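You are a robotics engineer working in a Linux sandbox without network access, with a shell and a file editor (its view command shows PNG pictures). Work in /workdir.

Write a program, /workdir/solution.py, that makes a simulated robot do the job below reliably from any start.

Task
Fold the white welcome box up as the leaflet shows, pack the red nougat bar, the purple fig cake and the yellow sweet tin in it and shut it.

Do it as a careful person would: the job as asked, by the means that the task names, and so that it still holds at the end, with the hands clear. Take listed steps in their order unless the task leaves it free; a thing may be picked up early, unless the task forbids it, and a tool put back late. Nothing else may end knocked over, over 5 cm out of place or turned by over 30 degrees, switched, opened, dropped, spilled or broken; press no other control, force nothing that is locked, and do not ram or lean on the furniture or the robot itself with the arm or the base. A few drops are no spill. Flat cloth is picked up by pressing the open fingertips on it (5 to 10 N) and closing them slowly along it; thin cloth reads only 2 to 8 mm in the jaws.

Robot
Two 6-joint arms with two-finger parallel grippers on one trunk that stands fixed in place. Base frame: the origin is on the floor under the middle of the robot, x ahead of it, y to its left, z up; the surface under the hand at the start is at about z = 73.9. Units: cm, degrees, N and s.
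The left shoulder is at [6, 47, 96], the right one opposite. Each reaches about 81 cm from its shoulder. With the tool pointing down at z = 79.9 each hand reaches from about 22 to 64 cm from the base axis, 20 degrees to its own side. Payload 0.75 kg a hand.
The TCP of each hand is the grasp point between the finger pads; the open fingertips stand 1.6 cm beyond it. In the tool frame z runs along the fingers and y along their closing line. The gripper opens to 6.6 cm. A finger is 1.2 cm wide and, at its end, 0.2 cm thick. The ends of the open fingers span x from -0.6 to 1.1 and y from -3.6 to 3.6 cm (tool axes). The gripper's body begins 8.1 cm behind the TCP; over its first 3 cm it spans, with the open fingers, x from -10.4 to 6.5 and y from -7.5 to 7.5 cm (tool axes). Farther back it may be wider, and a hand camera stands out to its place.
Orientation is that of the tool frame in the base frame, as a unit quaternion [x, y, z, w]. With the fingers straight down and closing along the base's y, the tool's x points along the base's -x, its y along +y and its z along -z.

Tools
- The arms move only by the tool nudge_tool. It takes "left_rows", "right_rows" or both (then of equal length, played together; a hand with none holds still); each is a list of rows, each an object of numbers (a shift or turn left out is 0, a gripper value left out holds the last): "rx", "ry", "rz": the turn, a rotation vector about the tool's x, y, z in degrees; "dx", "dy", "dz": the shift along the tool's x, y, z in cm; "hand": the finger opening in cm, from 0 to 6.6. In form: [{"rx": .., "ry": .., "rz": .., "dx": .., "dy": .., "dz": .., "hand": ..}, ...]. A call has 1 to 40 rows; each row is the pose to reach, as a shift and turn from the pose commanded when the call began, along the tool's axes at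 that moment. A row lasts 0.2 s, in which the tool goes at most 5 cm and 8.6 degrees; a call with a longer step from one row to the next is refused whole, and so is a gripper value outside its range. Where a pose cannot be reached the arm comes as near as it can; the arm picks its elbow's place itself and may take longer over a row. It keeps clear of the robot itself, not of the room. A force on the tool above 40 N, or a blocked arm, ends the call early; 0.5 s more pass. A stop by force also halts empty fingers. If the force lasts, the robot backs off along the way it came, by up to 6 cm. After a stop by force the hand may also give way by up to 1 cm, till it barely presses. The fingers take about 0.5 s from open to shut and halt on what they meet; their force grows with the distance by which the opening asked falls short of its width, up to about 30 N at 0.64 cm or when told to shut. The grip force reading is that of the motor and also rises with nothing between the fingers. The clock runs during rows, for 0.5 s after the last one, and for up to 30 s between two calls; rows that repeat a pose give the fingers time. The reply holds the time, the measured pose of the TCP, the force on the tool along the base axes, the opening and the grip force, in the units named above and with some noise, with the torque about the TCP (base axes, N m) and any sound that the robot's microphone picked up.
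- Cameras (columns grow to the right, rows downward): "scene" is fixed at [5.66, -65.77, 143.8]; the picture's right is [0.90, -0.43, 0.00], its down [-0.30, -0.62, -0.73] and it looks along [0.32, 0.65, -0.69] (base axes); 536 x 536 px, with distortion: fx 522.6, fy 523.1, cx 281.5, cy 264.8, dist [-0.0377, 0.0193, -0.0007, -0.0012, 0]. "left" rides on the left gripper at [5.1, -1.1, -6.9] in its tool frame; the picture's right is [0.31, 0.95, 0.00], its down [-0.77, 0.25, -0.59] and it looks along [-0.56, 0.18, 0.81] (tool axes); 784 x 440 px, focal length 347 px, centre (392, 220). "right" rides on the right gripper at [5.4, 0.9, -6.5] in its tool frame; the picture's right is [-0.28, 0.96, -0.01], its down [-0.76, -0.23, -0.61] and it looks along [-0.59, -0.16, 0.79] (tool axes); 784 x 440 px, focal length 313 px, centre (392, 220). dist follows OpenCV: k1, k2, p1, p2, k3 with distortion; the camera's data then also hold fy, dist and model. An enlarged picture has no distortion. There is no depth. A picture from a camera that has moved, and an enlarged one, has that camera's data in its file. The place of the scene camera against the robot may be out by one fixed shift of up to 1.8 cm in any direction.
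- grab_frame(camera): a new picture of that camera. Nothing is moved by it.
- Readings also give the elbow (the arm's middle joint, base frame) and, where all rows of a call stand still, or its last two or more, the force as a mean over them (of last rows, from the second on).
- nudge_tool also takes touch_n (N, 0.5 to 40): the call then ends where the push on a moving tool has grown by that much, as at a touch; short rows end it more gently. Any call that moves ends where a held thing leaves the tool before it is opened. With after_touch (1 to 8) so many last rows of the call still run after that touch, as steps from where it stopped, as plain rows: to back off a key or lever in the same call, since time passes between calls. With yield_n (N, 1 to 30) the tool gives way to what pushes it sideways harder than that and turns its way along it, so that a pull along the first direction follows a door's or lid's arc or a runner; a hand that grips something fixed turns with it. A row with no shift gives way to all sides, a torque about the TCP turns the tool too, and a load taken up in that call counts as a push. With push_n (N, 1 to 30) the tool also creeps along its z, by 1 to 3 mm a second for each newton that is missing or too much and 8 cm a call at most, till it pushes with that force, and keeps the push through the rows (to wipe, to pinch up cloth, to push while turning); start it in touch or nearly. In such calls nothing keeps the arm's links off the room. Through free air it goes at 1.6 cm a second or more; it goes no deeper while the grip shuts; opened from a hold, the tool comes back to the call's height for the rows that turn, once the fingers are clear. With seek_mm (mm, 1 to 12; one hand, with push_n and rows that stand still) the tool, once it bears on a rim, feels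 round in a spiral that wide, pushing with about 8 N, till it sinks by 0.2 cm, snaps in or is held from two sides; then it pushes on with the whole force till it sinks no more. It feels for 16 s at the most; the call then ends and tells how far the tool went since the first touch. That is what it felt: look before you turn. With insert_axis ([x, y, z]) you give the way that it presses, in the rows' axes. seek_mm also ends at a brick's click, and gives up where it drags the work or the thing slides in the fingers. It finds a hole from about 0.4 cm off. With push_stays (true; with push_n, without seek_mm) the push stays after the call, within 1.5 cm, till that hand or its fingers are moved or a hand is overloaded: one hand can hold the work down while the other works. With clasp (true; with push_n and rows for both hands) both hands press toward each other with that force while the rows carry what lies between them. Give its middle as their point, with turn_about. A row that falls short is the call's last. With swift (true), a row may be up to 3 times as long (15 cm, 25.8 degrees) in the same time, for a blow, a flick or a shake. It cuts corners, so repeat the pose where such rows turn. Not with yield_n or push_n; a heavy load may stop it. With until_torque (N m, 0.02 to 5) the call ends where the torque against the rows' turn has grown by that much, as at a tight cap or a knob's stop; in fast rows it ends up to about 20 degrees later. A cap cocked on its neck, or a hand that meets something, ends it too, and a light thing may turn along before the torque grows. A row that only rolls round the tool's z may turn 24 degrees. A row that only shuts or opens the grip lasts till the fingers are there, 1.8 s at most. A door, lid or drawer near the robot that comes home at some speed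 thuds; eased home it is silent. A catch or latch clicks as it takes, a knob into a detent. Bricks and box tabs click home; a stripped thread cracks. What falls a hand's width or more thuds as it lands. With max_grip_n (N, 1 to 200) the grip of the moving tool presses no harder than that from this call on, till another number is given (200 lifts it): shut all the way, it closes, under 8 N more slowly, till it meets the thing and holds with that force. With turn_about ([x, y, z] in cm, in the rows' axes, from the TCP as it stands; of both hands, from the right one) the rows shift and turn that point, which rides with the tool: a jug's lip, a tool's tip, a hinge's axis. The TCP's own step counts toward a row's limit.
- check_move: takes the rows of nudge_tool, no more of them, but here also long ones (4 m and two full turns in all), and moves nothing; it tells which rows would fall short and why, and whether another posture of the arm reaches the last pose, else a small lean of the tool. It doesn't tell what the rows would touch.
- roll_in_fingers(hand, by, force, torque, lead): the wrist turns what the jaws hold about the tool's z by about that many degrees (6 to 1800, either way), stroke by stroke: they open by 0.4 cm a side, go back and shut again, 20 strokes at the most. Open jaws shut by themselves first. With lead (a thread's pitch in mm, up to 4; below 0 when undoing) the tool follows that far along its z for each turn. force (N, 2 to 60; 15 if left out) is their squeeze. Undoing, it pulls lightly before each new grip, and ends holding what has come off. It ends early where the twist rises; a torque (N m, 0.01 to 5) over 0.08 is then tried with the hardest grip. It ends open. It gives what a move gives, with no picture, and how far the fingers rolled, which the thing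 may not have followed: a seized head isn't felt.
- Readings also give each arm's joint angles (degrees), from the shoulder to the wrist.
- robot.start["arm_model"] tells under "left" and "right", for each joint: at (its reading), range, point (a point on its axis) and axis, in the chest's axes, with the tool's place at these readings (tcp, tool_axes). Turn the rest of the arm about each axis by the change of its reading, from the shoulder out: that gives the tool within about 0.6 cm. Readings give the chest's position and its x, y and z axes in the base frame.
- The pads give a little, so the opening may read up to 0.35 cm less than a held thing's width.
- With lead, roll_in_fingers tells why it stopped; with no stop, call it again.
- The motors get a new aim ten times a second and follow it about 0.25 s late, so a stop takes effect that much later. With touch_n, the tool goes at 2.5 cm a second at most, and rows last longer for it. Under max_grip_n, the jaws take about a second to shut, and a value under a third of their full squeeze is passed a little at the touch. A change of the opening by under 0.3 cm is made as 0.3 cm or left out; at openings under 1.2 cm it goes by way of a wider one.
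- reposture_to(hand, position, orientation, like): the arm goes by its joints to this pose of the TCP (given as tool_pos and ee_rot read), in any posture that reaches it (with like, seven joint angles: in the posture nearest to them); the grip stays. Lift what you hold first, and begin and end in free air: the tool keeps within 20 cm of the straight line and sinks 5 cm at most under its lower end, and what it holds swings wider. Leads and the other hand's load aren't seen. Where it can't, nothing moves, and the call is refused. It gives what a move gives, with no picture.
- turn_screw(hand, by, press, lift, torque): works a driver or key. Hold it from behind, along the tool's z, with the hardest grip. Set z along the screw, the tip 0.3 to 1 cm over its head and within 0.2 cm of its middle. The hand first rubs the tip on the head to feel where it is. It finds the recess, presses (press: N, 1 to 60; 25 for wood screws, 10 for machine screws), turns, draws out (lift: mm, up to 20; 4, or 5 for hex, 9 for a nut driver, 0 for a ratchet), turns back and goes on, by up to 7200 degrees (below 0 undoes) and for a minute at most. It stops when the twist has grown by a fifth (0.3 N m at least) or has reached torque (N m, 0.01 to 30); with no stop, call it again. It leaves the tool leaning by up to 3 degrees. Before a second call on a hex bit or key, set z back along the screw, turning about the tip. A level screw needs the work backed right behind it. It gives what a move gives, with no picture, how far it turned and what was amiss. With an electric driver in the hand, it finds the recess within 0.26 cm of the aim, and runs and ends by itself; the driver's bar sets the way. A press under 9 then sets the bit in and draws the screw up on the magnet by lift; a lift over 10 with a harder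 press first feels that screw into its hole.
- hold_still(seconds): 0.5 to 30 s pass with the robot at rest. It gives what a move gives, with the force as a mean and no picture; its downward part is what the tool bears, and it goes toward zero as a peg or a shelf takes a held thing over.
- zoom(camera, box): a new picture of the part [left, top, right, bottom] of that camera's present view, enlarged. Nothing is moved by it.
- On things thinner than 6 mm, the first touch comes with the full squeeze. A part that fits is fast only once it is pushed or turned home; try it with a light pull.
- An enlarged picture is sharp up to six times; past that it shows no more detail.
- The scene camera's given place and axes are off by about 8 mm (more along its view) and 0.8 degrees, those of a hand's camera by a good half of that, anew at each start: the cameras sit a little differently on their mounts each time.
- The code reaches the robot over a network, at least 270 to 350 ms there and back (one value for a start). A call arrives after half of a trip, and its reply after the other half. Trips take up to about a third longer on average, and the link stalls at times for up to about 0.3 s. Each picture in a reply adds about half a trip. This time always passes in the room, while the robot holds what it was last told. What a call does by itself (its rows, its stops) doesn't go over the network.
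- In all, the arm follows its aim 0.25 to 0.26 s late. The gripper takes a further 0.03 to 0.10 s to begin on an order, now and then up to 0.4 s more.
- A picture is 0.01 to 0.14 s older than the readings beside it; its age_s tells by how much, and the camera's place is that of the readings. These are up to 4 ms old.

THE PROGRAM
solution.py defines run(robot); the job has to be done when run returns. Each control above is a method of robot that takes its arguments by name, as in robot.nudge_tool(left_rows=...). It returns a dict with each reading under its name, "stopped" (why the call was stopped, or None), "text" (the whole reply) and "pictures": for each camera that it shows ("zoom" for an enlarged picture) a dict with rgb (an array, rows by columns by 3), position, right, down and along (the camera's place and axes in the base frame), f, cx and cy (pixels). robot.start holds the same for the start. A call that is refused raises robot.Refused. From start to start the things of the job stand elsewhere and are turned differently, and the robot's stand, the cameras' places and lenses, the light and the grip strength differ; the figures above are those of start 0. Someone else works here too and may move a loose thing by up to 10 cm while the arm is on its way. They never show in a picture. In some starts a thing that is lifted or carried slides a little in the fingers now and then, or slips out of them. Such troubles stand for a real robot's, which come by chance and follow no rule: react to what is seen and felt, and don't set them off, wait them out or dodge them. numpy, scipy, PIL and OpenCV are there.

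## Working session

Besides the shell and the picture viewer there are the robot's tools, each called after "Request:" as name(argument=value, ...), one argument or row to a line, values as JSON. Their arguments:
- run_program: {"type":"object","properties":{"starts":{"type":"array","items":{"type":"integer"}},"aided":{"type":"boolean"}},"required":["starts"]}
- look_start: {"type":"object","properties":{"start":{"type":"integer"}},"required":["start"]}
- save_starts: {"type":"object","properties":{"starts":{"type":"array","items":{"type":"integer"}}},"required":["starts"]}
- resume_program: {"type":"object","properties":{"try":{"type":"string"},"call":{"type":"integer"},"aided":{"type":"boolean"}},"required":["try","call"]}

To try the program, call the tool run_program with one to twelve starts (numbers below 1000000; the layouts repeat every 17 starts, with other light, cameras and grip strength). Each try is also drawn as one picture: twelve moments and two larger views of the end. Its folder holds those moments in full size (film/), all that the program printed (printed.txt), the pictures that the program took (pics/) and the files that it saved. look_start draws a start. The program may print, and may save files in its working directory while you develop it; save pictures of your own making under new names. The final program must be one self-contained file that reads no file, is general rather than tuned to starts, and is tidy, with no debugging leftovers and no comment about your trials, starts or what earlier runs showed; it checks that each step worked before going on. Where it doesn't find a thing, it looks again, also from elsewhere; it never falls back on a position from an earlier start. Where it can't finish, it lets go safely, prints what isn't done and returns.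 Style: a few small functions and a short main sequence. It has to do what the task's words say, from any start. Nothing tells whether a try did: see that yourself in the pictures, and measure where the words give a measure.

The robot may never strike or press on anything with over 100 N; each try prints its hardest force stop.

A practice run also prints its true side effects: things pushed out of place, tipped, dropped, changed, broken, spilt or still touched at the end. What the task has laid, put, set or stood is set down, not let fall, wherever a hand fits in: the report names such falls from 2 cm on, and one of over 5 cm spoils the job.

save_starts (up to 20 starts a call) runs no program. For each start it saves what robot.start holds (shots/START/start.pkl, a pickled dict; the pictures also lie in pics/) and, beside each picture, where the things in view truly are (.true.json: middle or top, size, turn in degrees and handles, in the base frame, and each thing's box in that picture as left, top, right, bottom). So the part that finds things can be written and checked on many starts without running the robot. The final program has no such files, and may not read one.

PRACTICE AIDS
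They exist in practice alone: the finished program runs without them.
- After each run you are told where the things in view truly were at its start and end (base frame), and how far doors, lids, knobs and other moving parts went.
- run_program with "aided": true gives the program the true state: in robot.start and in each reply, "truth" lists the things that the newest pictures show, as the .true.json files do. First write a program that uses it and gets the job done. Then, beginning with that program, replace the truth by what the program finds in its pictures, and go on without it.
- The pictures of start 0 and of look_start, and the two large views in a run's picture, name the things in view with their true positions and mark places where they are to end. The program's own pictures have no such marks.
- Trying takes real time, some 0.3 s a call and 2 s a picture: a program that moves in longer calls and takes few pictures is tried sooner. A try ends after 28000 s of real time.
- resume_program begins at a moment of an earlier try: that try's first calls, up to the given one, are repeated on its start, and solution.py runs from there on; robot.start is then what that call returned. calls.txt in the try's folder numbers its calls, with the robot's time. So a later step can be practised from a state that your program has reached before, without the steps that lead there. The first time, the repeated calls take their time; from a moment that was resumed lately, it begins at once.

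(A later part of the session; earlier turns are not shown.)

```bash
cd /workdir && cat src/a_geom.py src/b_arm.py src/c_box.py
```

```text
"""Fold the welcome box, pack the three sweets and shut it.  Units: cm, degrees, N."""
import re

import cv2
import numpy as np
from scipy.optimize import least_squares
from scipy.spatial.transform import Rotation

HANDS = ('left', 'right')
UP = np.array([0, 0, 1.])
inv, norm = np.linalg.inv, np.linalg.norm


class Failed(Exception):
    """A step could not be done."""


# ---------------------------------------------------------------- geometry

def pose(R=np.eye(3), p=(0, 0, 0)):
    T = np.eye(4)
    T[:3, :3], T[:3, 3] = R, p
    return T


def rot(x=0., y=0., z=0.):
    """Rotation matrix of a rotation vector."""
    return cv2.Rodrigues(np.radians([x, y, z]).astype(float))[0]


def rotvec(R):
    return np.degrees(Rotation.from_matrix(R[:3, :3]).as_rotvec())


def twist(x):
    """Pose of a rotation vector and a shift."""
    return pose(rot(*x[:3]), x[3:6])


def unit(v):
    return np.asarray(v, float) / norm(v)


def sin(a):
    return np.sin(np.radians(a))


def cos(a):
    return np.cos(np.radians(a))


def atan2(y, x):
    return np.degrees(np.arctan2(y, x))


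def acos(x):
    return np.degrees(np.arccos(np.clip(x, -1, 1)))


def wrap(a, period=360):
    return (a + period / 2) % period - period / 2


def apply(T, points):
    return np.asarray(points, float) @ T[:3, :3].T + T[:3, 3]


def shifted(T, by):
    return pose(T[:3, :3], T[:3, 3] + by)


def blend(A, B, t):
    turn = rotvec(A[:3, :3].T @ B[:3, :3])
    return pose(A[:3, :3] @ rot(*t * turn), A[:3, 3] + t * (B[:3, 3] - A[:3, 3]))


def aim(along, camera):
    """Tool orientation with the fingers along one direction and the camera toward another."""
    z = unit(along)
    x = unit(np.asarray(camera) - z * np.dot(camera, z))
    return np.c_[x, np.cross(z, x), z]


# ---------------------------------------------------------------- arms

UPPER_ARM, FOREARM, WRIST_TO_TCP = np.array([5.955, 0, 30]), 30., 19.974
LINK_TO_TOOL = np.array([[0, 0, 1.], [0, 1, 0], [-1, 0, 0]])
TIP = np.array([0.25, 0, 1.6])                  # middle of the fingertips in the tool frame
OPEN = 6.6
COMPLIANCE = np.array([1.0, 0.2, 0.22, 0.7, 1.3, 4.])       # degrees per N m, joint by joint


def chain(q):
    """Joint axes, points on them and the tool pose, all relative to the shoulder."""
    upper = rot(z=q[0]) @ rot(y=q[1])
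    fore = upper @ rot(y=q[2] - 90) @ rot(x=q[3])
    hand = fore @ rot(y=q[4]) @ rot(x=q[5])
    elbow = upper @ UPPER_ARM
    wrist = elbow + FOREARM * fore[:, 0]
    axes = np.array([UP, upper[:, 1], upper[:, 1], fore[:, 0], fore[:, 1], hand[:, 0]])
    points = np.array([0 * UP, 0 * UP, elbow, wrist, wrist, wrist])
    return axes, points, pose(hand @ LINK_TO_TOOL, wrist + WRIST_TO_TCP * hand[:, 0])


def other_wrist(q):
    """The joint angles that give the same pose with the wrist bent the other way."""
    return np.r_[q[:3], wrap(q[3] + 180), -q[4], wrap(q[5] + 180)]


def solve_joints(T, near=np.zeros(6)):
    """Elbow-up joint angles for a tool pose relative to the shoulder."""
    w = T[:3, 3] - WRIST_TO_TCP * T[:3, 2]
    a, b, d = norm(UPPER_ARM), FOREARM, norm(w)
    crank = atan2(UPPER_ARM[0], UPPER_ARM[2])
    waist = atan2(w[1], w[0])
    shoulder = acos(w[2] / d) - acos((a * a + d * d - b * b) / (2 * a * d)) - crank
    elbow = 180 - acos((a * a + b * b - d * d) / (2 * a * b)) + crank
    M = (rot(z=waist) @ rot(y=shoulder + elbow - 90)).T @ T[:3, :3] @ LINK_TO_TOOL.T
    q = np.array([waist, shoulder, elbow, atan2(M[1, 0], -M[2, 0]), acos(M[0, 0]), atan2(M[0, 1], M[0, 2])])
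    return q if abs(wrap(q[3] - near[3])) <= 90 else other_wrist(q)


def servo_offsets(q, push):
    """What to add to an aim against weight and a wanted push, and the joints' dead bands."""
    axes, points, tool = chain(q)
    elbow, wrist = points[2], points[3]

    def torque(at, force, joints):
        return np.sum(np.cross(at - points, force) * axes, 1) * (np.arange(6) < joints) / 100

    weight = (torque(0.68 * elbow, -7.75 * UP, 2) + torque(0.38 * elbow + 0.62 * wrist, -7.15 * UP, 3)
              + torque(wrist + tool[:3, :3] @ [-1, 0, 8.5], -8.35 * UP, 6))
    load = torque(apply(tool, TIP), push, 6)
    sag = weight * [0, 0.139, 0.135, 0.5, 0.4, 0]
    band = np.array([0.03, 0.105 * abs(weight[1] - load[1]), 0.36, 0.15, 0.15, 0.05])
    return COMPLIANCE * load - sag, band


class Key:
    """A key frame of a hand: fingertip pose, opening, force to press with, cm per row and, if set, the joints."""

    def __init__(self, T, grip=None, push=(0, 0, 0), speed=None, q=None):
        self.T, self.grip, self.push, self.speed, self.q = T, grip, np.asarray(push, float), speed, q


class Arm:
    """One arm: its readings, its calibration and the pose last commanded."""

    def __init__(self, name, start):
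        model = start['arm_model'][name]
        self.name = name
        self.shoulder = np.round(np.add(start['chest position'], model['point'][1]), 1)
        self.limits = np.delete(model['range'], 2, 0)
        self.errors = np.zeros(15)              # joint zeros, shoulder shift, tool turn and shift
        self.tip = TIP.copy()
        self.read(start)
        self.mount = inv(self.tool) @ camera_pose(start['pictures'][name])
        self.command, self.direction = self.tool, np.zeros(6)
        self.goal, self.grip, self.push = self.q, self.width, np.zeros(3)

    def read(self, reply):
        self.tool = pose(Rotation.from_quat(reply[self.name + '_ee_rot']).as_matrix(),
                         reply[self.name + '_tool_pos'])
        self.q = solve_joints(shifted(self.tool, -self.shoulder), np.delete(reply[self.name + '_joint angles'], 2))
        self.width = reply[self.name + '_grip_width']

    def true_tool(self, q, errors=None):
        e = self.errors if errors is None else errors
        return shifted(chain(q + e[:6])[2] @ twist(e[9:]), self.shoulder + e[6:9])

    def tip_pose(self, q=None):
        return self.true_tool(self.q if q is None else q) @ pose(p=self.tip)

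    def camera(self):
        return self.true_tool(self.q) @ self.mount

    @property
    def target(self):
        return self.tip_pose(self.goal)

    def joints_for(self, T, near=np.zeros(6)):
        e = self.errors
        tool = shifted(T @ pose(p=-self.tip) @ inv(twist(e[9:])), -self.shoulder - e[6:9])
        return solve_joints(tool, near) - e[:6]

    def room(self, q):
        """How far the joints are from their limits and the arm from being stretched out."""
        return min((q - self.limits[:, 0]).min(), (self.limits[:, 1] - q).min(), q[2] - 14)

    def posture_for(self, poses):
        """The joint angles at the first pose from which the arm follows the others best, and the room left."""
        def room(q):
            least = np.inf
            for T in poses:
                q = self.joints_for(T, q)
                least = min(least, self.room(q) - abs(q[3]) / 100)
            return least

        q = self.joints_for(poses[0])
        return max(((k, room(k)) for k in (q, other_wrist(q))), key=lambda option: option[1])

    def reaches(self, *poses):
        return self.posture_for(poses)[1] > 4

    def way(self, state, key, n):
        """n rows of (joints, push, opening) from such a state to a key frame."""
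        (q, push, grip), start, rows = state, self.tip_pose(state[0]), []
        for t in np.arange(1, n + 1) / n:
            T = blend(start, key.T, t)
            if key.q is None:
                q = self.joints_for(T, q)
            else:
                q = self.slide_to(state[0] + t * (key.q - state[0]), T[:3, 3])
            rows.append((q, push + t * (key.push - push), grip if key.grip is None else grip + t * (key.grip - grip)))
        return rows

    def slide_to(self, q, point):
        """Bring the fingertips to a point with the wrist held stiff."""
        for _ in range(4):
            axes, points, tool = chain(q)
            J = np.radians(np.cross(axes[:3], tool[:3, 3] - points[:3])).T
            q = q + np.r_[np.linalg.solve(J.T @ J + 1e-3 * np.eye(3), J.T @ (point - self.tip_pose(q)[:3, 3])), 0, 0, 0]
        return q

    def rows_needed(self, state, key, speed):
        probe = [state[0]] + [q for q, _, _ in self.way(state, key, 4)]
        steps = [(inv(self.tip_pose(a)) @ self.tip_pose(b), abs(b - a).max()) for a, b in zip(probe, probe[1:])]
        return int(0.99 + 4 * max(max(norm(D[:3, 3]) / speed, norm(rotvec(D)) / min(7, 2 + 3 * speed), turn / 12, 0.1)
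                                  for D, turn in steps))

    def aim_at(self, q, push, trim=0):
        """The pose to command so that the soft joints come to rest at q."""
        self.direction = np.clip(self.direction + (q - self.goal) / 0.1, -1, 1)
        self.goal, self.push = q, push
        offset, band = servo_offsets(q, push)
        return shifted(chain(q + offset + band * self.direction + trim)[2], self.shoulder)


class Rig:
    """Both arms and the cameras."""

    def __init__(self, robot):
        self.robot = robot
        self.arms = {h: Arm(h, robot.start) for h in HANDS}
        for arm in self.arms.values():
            self.anchor(arm, arm.tool)

    def read(self, reply):
        self.reply = reply
        for arm in self.arms.values():
            arm.read(reply)

    def anchor(self, arm, T):
        """Command a pose outright, so that later shifts count from a known one."""
        arm.command = T
        self.read(self.robot.reposture_to(hand=arm.name, position=T[:3, 3].tolist(),
                                          orientation=Rotation.from_matrix(T[:3, :3]).as_quat().tolist()))

    def picture(self, camera):
        return self.robot.grab_frame(camera=camera)['pictures'][camera]

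    def move(self, speed=2., rest=1, options={}, **keys):
        """Take the fingertips through key frames in straight lines, the hands in step."""
        keys = {h: [k if isinstance(k, Key) else Key(k) for k in (ks if isinstance(ks, list) else [ks])]
                for h, ks in keys.items()}
        plan = {h: [(self.arms[h].goal, self.arms[h].push, self.arms[h].grip)] for h in keys}
        for i in range(max(map(len, keys.values()))):
            now = {h: ks[min(i, len(ks) - 1)] for h, ks in keys.items()}
            n = max(self.arms[h].rows_needed(plan[h][-1], key, key.speed or speed) for h, key in now.items())
            for h, key in now.items():
                plan[h] += self.arms[h].way(plan[h][-1], key, n)
        for h in keys:
            if min(self.arms[h].room(q) for q, _, _ in plan[h][1:]) < 1.5:
                raise Failed(f'the {h} arm cannot reach a pose')
        self.send({h: [(self.arms[h].aim_at(q, push), grip) for q, push, grip in rows[1:] + rows[-1:] * rest]
                   for h, rows in plan.items()}, options)

    def travel(self, hand, poses, grip, height):
        """Go up to a height, across and down to the first of some poses, in a posture that suits them all."""
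        arm = self.arms[hand]
        start, end = (shifted(T, max(height - T[2, 3], 0) * UP) for T in (arm.target, poses[0]))
        q = arm.posture_for([end, blend(end, poses[0], 0.5), *poses])[0]
        self.move(**{hand: [start, Key(end, grip, speed=4, q=q), poses[0]]})

    def send(self, rows, options={}):
        """Play rows of (commanded pose, opening)."""
        hands, played, last = list(rows), [], [self.arms[h].command for h in rows]
        for row in zip(*rows.values()):
            steps = [inv(A) @ B for A, (B, _) in zip(last, row)]
            n = 1 + int(max(max(norm(D[:3, 3]) / 4.9, norm(rotvec(D)) / 7.8) for D in steps))
            played += [[(blend(A, B, (i + 1) / n), grip) for A, (B, grip) in zip(last, row)] for i in range(n)]
            last = [T for T, _ in row]
        while played:
            played = played[self.play(hands, played[:40], options):]

    def play(self, hands, rows, options):
        """One call with as many of the rows as fit into it; returns how many of them are done."""
        arms, call = [self.arms[h] for h in hands], {h + '_rows': [] for h in hands}
        for row in rows:
            steps = [inv(arm.command) @ T for arm, (T, _) in zip(arms, row)]
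            if max(norm(rotvec(D)) for D in steps) > 80:
                break
            for h, D, (_, grip) in zip(hands, steps, row):
                values = map(float, [*D[:3, 3], *rotvec(D), np.clip(grip, 0, OPEN)])
                call[h + '_rows'].append(dict(zip(('dx', 'dy', 'dz', 'rx', 'ry', 'rz', 'hand'), values)))
        reply = self.robot.nudge_tool(**call, **options)
        self.read(reply)
        reason = reply['stopped']
        if reason and 'left the tool' not in reason:
            for arm in self.arms.values():
                self.anchor(arm, arm.aim_at(arm.q, np.zeros(3)))
            raise Failed(reason)
        done = int(re.search(r'row (\d+)', reason)[1]) if reason else len(call[hands[0] + '_rows'])
        for arm, (T, grip) in zip(arms, rows[done - 1]):
            arm.command, arm.grip = T, grip
            if any(key.startswith(arm.name + ' hand out of reach') for key in reply):
                log('   !! out of reach', arm.name, [v for k, v in reply.items() if 'out of reach' in k])  # DEV
                self.anchor(arm, arm.aim_at(arm.q, np.zeros(3)))
            elif reason:
                self.anchor(arm, T)
        return done

    def settle(self, *hands, within=0.12):
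        """Trim the aims until the fingertips rest where they were sent."""
        arms, trim = [self.arms[h] for h in hands], {h: np.zeros(6) for h in hands}
        for _ in range(3):
            rows = {}
            for arm in arms:
                if norm((arm.tip_pose() - arm.tip_pose(arm.goal))[:3, 3]) > within:
                    miss = arm.goal - arm.q
                    miss[abs(miss) < 0.08] = 0
                    back = miss * arm.direction < 0
                    trim[arm.name] = np.where(back, 0, trim[arm.name] + 0.9 * np.clip(miss, -0.8, 0.8))
                    arm.direction = np.where(miss != 0, np.sign(miss), arm.direction)
                    rows[arm.name] = [(arm.aim_at(arm.goal, arm.push, trim[arm.name]), arm.grip)] * 2
            if not rows:
                return
            self.send(rows)


# ---------------------------------------------------------------- the box
# Box frame: origin in the middle of the floor's card, y toward the front wall, z up.
# A name that ends in + or - tells on which side of x = 0 the panel lies.

HALF = 0.15                                     # half the thickness of the card


def cutting_pattern():
    """For each panel of the flat blank: its parent, a point on its crease, the crease's axis, its outline."""
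    def both(half):
        return half + [(-x, y) for x, y in half[::-1]]

    panels = {
        'floor': (None, None, None, both([(8.15, -8.65), (8.15, 8.65)])),
        'front': ('floor', (0, 8.65), (1, 0), both([(8.17, 8.65), (8.32, 9.2), (8.32, 13.76)])),
        'top': ('front', (0, 13.76), (1, 0), both([(7.9, 13.76), (7.86, 14.45)])),
        'inner': ('top', (0, 14.45), (1, 0), both([(7.86, 14.45), (7.55, 19.23), (6.2, 19.23), (6.03, 19.54),
                                                   (2.92, 19.54), (2.76, 19.23)])),
        'back': ('floor', (0, -8.65), (-1, 0), both([(8.2, -13.75), (8.2, -8.65)])),
        'lid': ('back', (0, -13.75), (-1, 0), both([(7.87, -30.05), (7.87, -13.75)])),
        'flap': ('lid', (0, -30.05), (-1, 0), both([(6.13, -34.32), (7.31, -30.05)]))}
    outlines = {
        'side': [(8.15, -8.33), (13.3, -8.33), (13.3, 8.33), (8.15, 8.33)],
        'front ear': [(13.1, 8.33), (13.1, 12.3), (12.1, 14.29), (8.52, 14.29), (8.52, 8.33)],
        'back ear': [(8.53, -8.33), (8.53, -13.99), (12.12, -13.99), (13.12, -11.98), (13.12, -8.33)],
        'wing': [(7.68, -29.3), (7.91, -29.27), (12.11, -27.62), (12.11, -18.94), (11.33, -17.29),
                 (10.44, -16.01), (9.52, -15.02), (8.65, -14.43), (7.68, -14.29)]}
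    for s, n in ((1, '+'), (-1, '-')):
        creases = {'side': ('floor', (s * 8.15, 0), (0, -s)), 'front ear': ('side' + n, (0, 8.33), (1, 0)),
                   'back ear': ('side' + n, (0, -8.33), (-1, 0)), 'wing': ('lid', (s * 7.68, 0), (0, -s))}
        for name, outline in outlines.items():
            panels[name + n] = (*creases[name], [(s * x, y) for x, y in outline][::s])
    return panels


PANELS = cutting_pattern()
NAMES = list(PANELS)
SLOTS = [[(x - 1.84, 7.82), (x - 1.84, 8.29), (x + 1.84, 8.29), (x + 1.84, 7.82)] for x in (-4.5, 4.5)]


def panel_frames(folds):
    """The poses that take each panel from the flat blank to its place, given the creases' angles."""
    frames = {'floor': np.eye(4)}
    for name, (parent, point, axis, _) in list(PANELS.items())[1:]:
        R, p = rot(*folds.get(name, 0) * np.array(axis)), np.array([*point, 0.])
        frames[name] = frames[parent] @ pose(R, p - R @ p)
    return np.array([frames[name] for name in NAMES])


def within_outline(outline, points):
    A = np.array(outline)
    B, x, y = np.roll(A, -1, 0), points[:, :1], points[:, 1:2]
    slope = (B[:, 0] - A[:, 0]) / (B[:, 1] - A[:, 1] + 1e-12)
    return (((A[:, 1] > y) != (B[:, 1] > y)) & (x < A[:, 0] + slope * (y - A[:, 1]))).sum(1) % 2 == 1


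def cut_edges(spacing=0.3):
    """Points on the cut edges of both faces: their panels, places, tangents and outward normals."""
    found = []
    loops = [(i, PANELS[name][3]) for i, name in enumerate(NAMES)] + [(0, slot) for slot in SLOTS]
    for panel, loop in loops:
        for a, b in zip(np.array(loop), np.roll(loop, -1, 0)):
            n, (tx, ty) = round(norm(b - a) / spacing), unit(b - a)
            points = a + np.outer((np.arange(n) + 0.5) / max(n, 1), b - a)
            if loop not in SLOTS:
                beyond = points + 0.08 * np.array([ty, -tx])
                points = points[~np.any([within_outline(p[3], beyond) for p in PANELS.values()], 0)]
            found += [(panel, *p, z, tx, ty, 0, ty, -tx, 0) for p in points for z in (HALF, -HALF)]
    found = np.array(found)
    return found[:, 0].astype(int), found[:, 1:4], found[:, 4:7], found[:, 7:]


EDGE_PANEL, EDGE_POINT, EDGE_TANGENT, EDGE_NORMAL = cut_edges()


def edge_points(frames, which=slice(None), offset=0):
    F = frames[EDGE_PANEL[which]]
    return np.einsum('nij,nj->ni', F[:, :3, :3], EDGE_POINT[which] + offset) + F[:, :3, 3]


def edges_in_sight(frames, eye):
    """Indices of the edge points that face the eye and that no other panel hides."""
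    points = edge_points(frames)
    facing = np.sum(frames[EDGE_PANEL, :3, 2] * (eye - points), 1) * np.sign(EDGE_POINT[:, 2])
    seen = facing > 0.1 * norm(eye - points, axis=1)
    for i, name in enumerate(NAMES):
        p, e = apply(inv(frames[i]), points), apply(inv(frames[i]), eye)
        for z in (HALF, -HALF):
            t = (z - p[:, 2]) / (e[2] - p[:, 2] + 1e-9)
            k = np.flatnonzero(seen & (t > 0.002) & (t < 1) & (EDGE_PANEL != i))
            seen[k[within_outline(PANELS[name][3], p[k] + t[k, None] * (e - p[k]))]] = False
    return np.flatnonzero(seen)


class Box:
    """Where the box is believed to be and how far its creases are folded."""

    def __init__(self, T):
        self.T, self.folds = T, dict.fromkeys(NAMES[1:], 0.)

    def level(self, z):
        return self.T[2, 3] + z

    def panel(self, name, folds={}):
        return self.T @ panel_frames({**self.folds, **folds})[NAMES.index(name)]

    def crease(self, name, along=0.):
        """A frame on a panel's crease, x pointing along the panel as it lay flat."""
        parent, point, (x, y), _ = PANELS[name]
        return self.panel(parent) @ pose(rot(z=atan2(x, -y)), [*(point + along * np.abs([x, y])), 0])
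```

```bash
cd /workdir && cat src/f_fold.py my/dev.py my/e6.py
```

```text
# ---------------------------------------------------------------- folding

def finger_at(R, point, grip):
    """Pose of the hand whose finger on the -x side has its tip at a point."""
    return pose(R, point + np.sign(R[0, 1]) * R[:, 1] * grip / 2)


def on_panel(point, along, flip):
    """A grip on the faces of the flat blank: where the tips are and where they point."""
    z = unit([*along, 0])
    return pose(aim(z, flip * np.cross(UP, z)), [*point, 0])


def pin(rig, box, hand, at, lean=(0, 0), force=15):
    """Hold the box down with the open fingertips."""
    T = box.T @ pose(aim([*lean, -1], [0, 1 if hand == 'left' else -1, 0]), [*at, HALF + 0.5 * norm(lean)])
    rig.travel(hand, [shifted(T, UP), T], OPEN, box.level(9))
    rig.move(speed=0.4, **{hand: [Key(T, push=-share * force * UP) for share in (0, 0.3, 1)]})


def withdraw(rig, box, hand):
    """Take a hand up and back to where its camera overlooks the box."""
    side = 1 if hand == 'left' else -1
    rig.travel(hand, [pose(aim(-UP, [0, side, 0]), [33, box.T[1, 3] + 20 * side, box.level(17)])], OPEN, box.level(8))


def drag(rig, box, hand, at, goal):
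    """Slide the box over the table under two fingertips."""
    arm = rig.arms[hand]
    pin(rig, box, hand, at, force=14)
    start, end = arm.target, goal @ inv(box.T) @ arm.target
    rig.move(speed=1, **{hand: Key(end, push=5 * unit((end - start)[:3, 3]) - 14 * UP)})
    rig.move(**{hand: [Key(arm.tip_pose()), shifted(arm.tip_pose(), UP)]})
    box.T = goal


def pinch(C, R, tilt, back, width, grip, force, z=HALF):
    """Key frame of a hand with one fingertip behind a crease and the other toward the panel's edge."""
    return Key(C @ finger_at(rot(y=-tilt) @ R, [-back, 0, z + 0.5 * abs(R[2, 0])], width), grip, -force * UP)


def prise(rig, box, name):
    """Get a flat side up, hand over hand: each presses on the floor with one finger and lifts with the other."""
    sign = np.sign(PANELS[name][1][0])
    C, apart = box.crease(name, -6.5), pose(p=[0, sign * 13, 0])
    R, L = aim(-UP, [0, sign, 0]), aim([0, -0.42 * sign, -1], [0, sign, 0])

    def st(tag):  # DEV
        if DRY: return  # DEV
        b = Box(shifted(true_pose(box.T[2, 3]), GAUGE[0]))  # DEV
        log(tag, *[f"{h[0]} {np.array(sorted((inv(b.crease(name)) @ a.tip_pose() @ [0, s * a.width / 2, 0, 1])[[0, 2]].tolist() for s in (1, -1))).ravel()} w={a.width} F={rig.reply[h + '_grip_force']}" for h, a in rig.arms.items()], 'phi', truth(1).get(name), b.T[:2, 3])  # DEV

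    rig.travel('right', [pinch(C, R, -6, 0.9, OPEN, OPEN, 0, 1.5).T], OPEN, box.level(8))
    rig.move(speed=0.3, right=[pinch(C, R, -6, back, OPEN, OPEN, force, 0.5)
                               for back, force in ((0.9, 0), (0.9, 5), (2.4, 4))])
    C = C @ pose(p=[(inv(C) @ rig.arms['right'].tip_pose())[0, 3] + OPEN / 2 - 5.1, 0, 0])
    D = C @ apart
    rig.move(speed=0.3, right=[pinch(C, R, -3, 1.55, OPEN, OPEN, force) for force in (6, 12, 21)])
    rig.travel('left', [pinch(D, L, tilt, 1.05, OPEN, OPEN, 0, 1).T for tilt in (-1, 36)], OPEN, box.level(8))
    rig.move(speed=0.3, left=[pinch(D, L, -1, 1.05, OPEN, OPEN, force) for force in (0, 4, 10, 20)])
    st('down')  # DEV
    rig.move(speed=0.3, right=[pinch(C, R, tilt, 1.5, 6.5, 6.15, 21) for tilt in (-3, -3, -3, -3, 5)])
    st('lift')  # DEV
    rig.move(rest=3, left=[pinch(D, L, -1, 1.05, width, grip, 20) for width, grip in ((6.3, 6.2), (6.1, 5.75))])
    st('take')  # DEV
    rig.move(speed=0.5, right=[pinch(C, R, tilt, 1.4, OPEN, OPEN, 18) for tilt in (5, 3, 0)],
             left=[pinch(D, L, tilt, 1 - tilt / 90, 6.05 - tilt / 55, 5.75 - 0.31 * (tilt // 13), 20)
                   for tilt in range(0, 37, 3)])
    st('roll')  # DEV
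    rig.move(speed=0.3, right=[pinch(C, R, 0, 1, 5, 5, 8), pinch(C, R, 0, 0.5, 3.2, 3.2, 6)])
    st('shut')  # DEV
    rig.move(speed=0.5, left=[pinch(D, L, 36, 0.6, 5.4, None, 0), pinch(D, L, 30, 1, 6, 6, 0, 1)])
    withdraw(rig, box, 'left')
    rig.move(speed=0.3, right=[pinch(C, R, 0, 0.3, 0.8, 0.8, 5), pinch(C, R, 0, 0.3, 0.8, 0.8, 0, 0.6)])
    st('off')  # DEV
    rig.move(speed=0.5, right=pinch(C, R, 0, 0.8, 5, 5, 0, 1))
    withdraw(rig, box, 'right')


def overfold(rig, box, hand, name, along, length, facing, times):
    """Shut the fingers on a half-raised wall and tip it well past upright, so that it springs back less."""
    C, R = box.crease(name, along), aim(-UP, [0, facing, 0])
    wide = min(1.8 + length * cos(box.folds[name]), OPEN)
    rig.travel(hand, [pinch(C, R, tilt, 0.9, wide, wide, 0, 0.5).T for tilt in (0, 20, 45)], wide, box.level(8))

    def held(a):
        return Key(C @ pose(rot(y=90 - a)) @ pose(R, 0.9 * UP), 0)

    for _ in range(times):
        rig.move(speed=0.4, **{hand: [pinch(C, R, 0, 0.4, 1.3, 1.3, 0, 0.4), pinch(C, R, 0, 0.6, 1.3, 1.3, 0, 0.9), held(90), held(90), held(90)]})
        rig.move(**{hand: [held(a) for a in (105, 120, 136, 136, 136, 120, 105, 88)]})
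        rig.move(speed=0.4, **{hand: pinch(C, R, -2, 0.7, 4, 4, 0, 0.9)})
        truth()  # DEV
    withdraw(rig, box, hand)


def raise_side(rig, box, sign):
    name = 'side+' if sign > 0 else 'side-'
    prise(rig, box, name)
    sense(rig, box, {name: 42})
    overfold(rig, box, 'right', name, -4.5, 5.15, -sign, 4)
    sense(rig, box, {name: 78})


def tuck_ear(rig, box, hand, name, camera):
    """Take an ear round its crease with one finger, the other behind the side, and nip the two together."""
    side = PANELS[name][0]
    box.folds[side] = 86
    C = box.crease(name, np.sign(PANELS[side][1][0]) * 11.6)

    def key(a, away=0):
        middle, down = rot(y=-a / 2) @ UP, [0, -np.sign(C[2, 1]), 0]
        reach = 3.2 * sin(a / 2) - (0.9 if camera > 0 else 1.2) - 0.15 * cos(a / 2) - away
        return Key(C @ pose(aim(down, camera * middle), reach * middle), 6.4 * cos(a / 2) + 0.2)

    rig.travel(hand, [key(0, 1.5).T] + [key(a).T for a in (0, 60, 120, 180)], OPEN, box.level(9))
    for top in (130, 150, 165, 178, 178):
        rig.move(speed=1, rest=3, **{hand: [key(a) for a in np.linspace(box.folds[name], top, 12)]})
        truth(); log(rig.arms[hand].width, rig.reply[hand + '_grip_force'])  # DEV
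        box.folds[name] = 55
        rig.move(speed=1, **{hand: [key(a) for a in np.linspace(top, 55, 8)]})
        truth()  # DEV
    rig.move(**{hand: shifted(key(55, 0.3).T, 4 * UP)})
    withdraw(rig, box, hand)
    sense(rig, box)


# ---- development harness
import pickle, base64, time, zlib, traceback
np.set_printoptions(precision=2,suppress=True,linewidth=220)
TRUE_NAMES={'front wall':'front','wall top':'top','inner wall':'inner','back wall':'back','lid':'lid','lid flap':'flap','left side':'side+','right side':'side-','left front ear':'front ear+','right front ear':'front ear-','left back ear':'back ear+','right back ear':'back ear-','left lid wing':'wing+','right lid wing':'wing-'}
def log(*a):
    with open('log.txt','a') as f: print(*a,file=f)
class Spy:
    def __init__(s,robot,n=0): s._r=robot; s.n=n; s.start=robot.start; s.Refused=robot.Refused; s.truth=robot.start.get('truth'); s.scene=robot.start.get('pictures',{}).get('scene'); s.t=0
    def __getattr__(s,k):
        def f(**kw):
            r=getattr(s._r,k)(**kw); s.n+=1; s.truth=r.get('truth',s.truth); s.t=r.get('time',s.t)
            for l in r['text'].split('\n'):
                if any(w in l for w in ('sound','heard','click','thud','stopped')): log('   !!',s.n,l[:200])
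            return r
        return f
def truth(quiet=False):
    if not SPY.truth: return {}
    t={x['name'][18:]:x for x in SPY.truth if x['name'].startswith('white')}; b=t.get('',{})
    f={TRUE_NAMES[n]:x['now'] for n,x in t.items() if n in TRUE_NAMES}
    if not quiet: log('   TRUTH #%d %.0fs'%(SPY.n,SPY.t),b.get('centre'),wrap(b.get('yaw',180)-180),b.get('tilt'),' '.join('%s=%.0f'%(n.replace(' ear','E'),f[n]) for n in NAMES if abs(f.get(n,0))>0.9))
    return f
def show(rig,B=np.eye(4),hands=HANDS):
    for h in hands:
        a=rig.arms[h]; T=inv(B)@a.tip_pose(); log('  ',h[0],'tip',T[:3,3],'err',(T-inv(B)@a.tip_pose(a.goal))[:3,3],'F',rig.reply[h+'_contact_force'],'w',a.width,'q',np.round(a.q).astype(int))
def zoom(p,half=16):
    c=SPY.scene; d=np.asarray(p)-c['position']; z=d@c['along']
    u=c['cx']+c['f']*(d@c['right'])/z; v=c['cy']+c['f']*(d@c['down'])/z; k=c['f']*half/z
    return SPY.zoom(camera='scene',box=[int(max(0,u-k)),int(max(0,v-k)),int(min(536,u+k)),int(min(536,v+k))])
class _P(pickle.Pickler):
    def persistent_id(s,o):
        if o is SPY: return 'SPY'
        if isinstance(o,type) and globals().get(o.__name__) is o and o.__module__==Rig.__module__: return o.__name__
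class _U(pickle.Unpickler):
    def persistent_load(s,k): return globals()[k]
def checkpoint(name,state):
    with open(f'ck_{name}.pkl','wb') as f: _P(f).dump((SPY.n,{k:v for k,v in SPY.scene.items() if k!='rgb'},state))
    log('CHECKPOINT',name,'call',SPY.n,'time',SPY.t)
def restore():
    import io
    SPY.n,SPY.scene,state=_U(io.BytesIO(zlib.decompress(base64.b64decode(CK)))).load(); return state
def run(robot):
    global SPY
    SPY=Spy(robot)
    try: main(SPY)
    except Exception: log(traceback.format_exc()[-900:])
    truth()
def finger(R,p,side=0,grip=OPEN,x=0):
    return pose(R,np.asarray(p,float)-R@[x,side*grip/2,0])
def hzoom(rig,h,p,k=70):
    a=rig.arms[h]; d=apply(inv(a.camera()),p); f={'left':347,'right':313}[h]
    u=np.clip(392+f*d[0]/d[2],k*1.7,784-k*1.7); v=np.clip(220+f*d[1]/d[2],k,440-k)
    return SPY.zoom(camera=h,box=[int(u-k*1.7),int(v-k),int(u+k*1.7),int(v+k)])
_read=Rig.read
def _logged(s,reply):
    _read(s,reply)
    with open('servo.txt','a') as f:
        for h,a in s.arms.items(): print(*np.round([h=='left',*solve_joints(shifted(a.command,-a.shoulder)),*a.q,*a.goal,*a.push,*reply[h+'_contact_force'],*reply[h+'_torque']],3),file=f)
Rig.read=_logged
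def truebox(sv):
    b=[x for x in SPY.truth if x['name']=='white welcome box'][0]
    return pose(rot(z=b['yaw']-180),[*b['centre'][:2],sv.z])
GAUGE=[np.zeros(3)]
def true_pose(z):
    t={x['name'][18:]:x for x in SPY.truth if x['name'].startswith('white')}; f=truth(1)
    A=[[0,0]] if '' in t else []; Bp=[t['']['centre'][:2]] if '' in t else []
    for n,p in (('left side',(8.15,0)),('right side',(-8.15,0)),('front wall',(0,8.65)),('back wall',(0,-8.65))):
        if n in t: A.append(p); Bp.append(t[n]['pivot'][:2])
    if 'lid flap' in t and abs(f.get('back',9))<3 and abs(f.get('lid',9))<3: A.append((0,-30.05)); Bp.append(t['lid flap']['pivot'][:2])
    A=np.array(A)@[1,1j]; Bp=np.array(Bp)@[1,1j]; r=np.sum((Bp-Bp.mean())*np.conj(A-A.mean())); r/=abs(r); c=Bp.mean()-r*A.mean()
    return pose(rot(z=np.degrees(np.angle(r))),[c.real,c.imag,z])
def true_sense(rig,box,expect={}):
    box.folds.update(expect)
    if DRY: return
    pics={}; things={}; prior=(box.T.copy(),dict(box.folds))
    for h in HANDS: pics[h]=(rig.picture(h),rig.arms[h].camera()); things.update({x['name']:x for x in SPY.truth})
    zoom(apply(box.T,[0,-5,3]),28); things.update({x['name']:x for x in SPY.truth}); SPY.truth=list(things.values())
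    box.folds.update(truth()); box.T=shifted(true_pose(box.T[2,3]),GAUGE[0])
    pickle.dump((pics,prior,(box.T,dict(box.folds))),open('sense_%03d.pkl'%SPY.n,'wb'))
DRY=False
if 'sense' not in globals(): sense=true_sense
def main(robot):
    rig,sv=restore(); box=Box(sv.box); GAUGE[0]=np.array([-.54,0,0])
    for a in rig.arms.values(): a.tip=a.tip+[0,0,.15]
    def go(x,y):
        drag(rig,box,'right',(0,-4),pose(p=[x,y,box.T[2,3]])); withdraw(rig,box,'right'); sense(rig,box)
    sense(rig,box)
    raise_side(rig,box,1)
    go(39.5,-6)
    raise_side(rig,box,-1)
    go(35,-2)
    checkpoint('sides',(rig,sv,box))
    pin(rig,box,'right',(0,-17),(0,.2))
    for s in '+-': tuck_ear(rig,box,'left','front ear'+s,-1)
    checkpoint('fears',(rig,sv,box))
```

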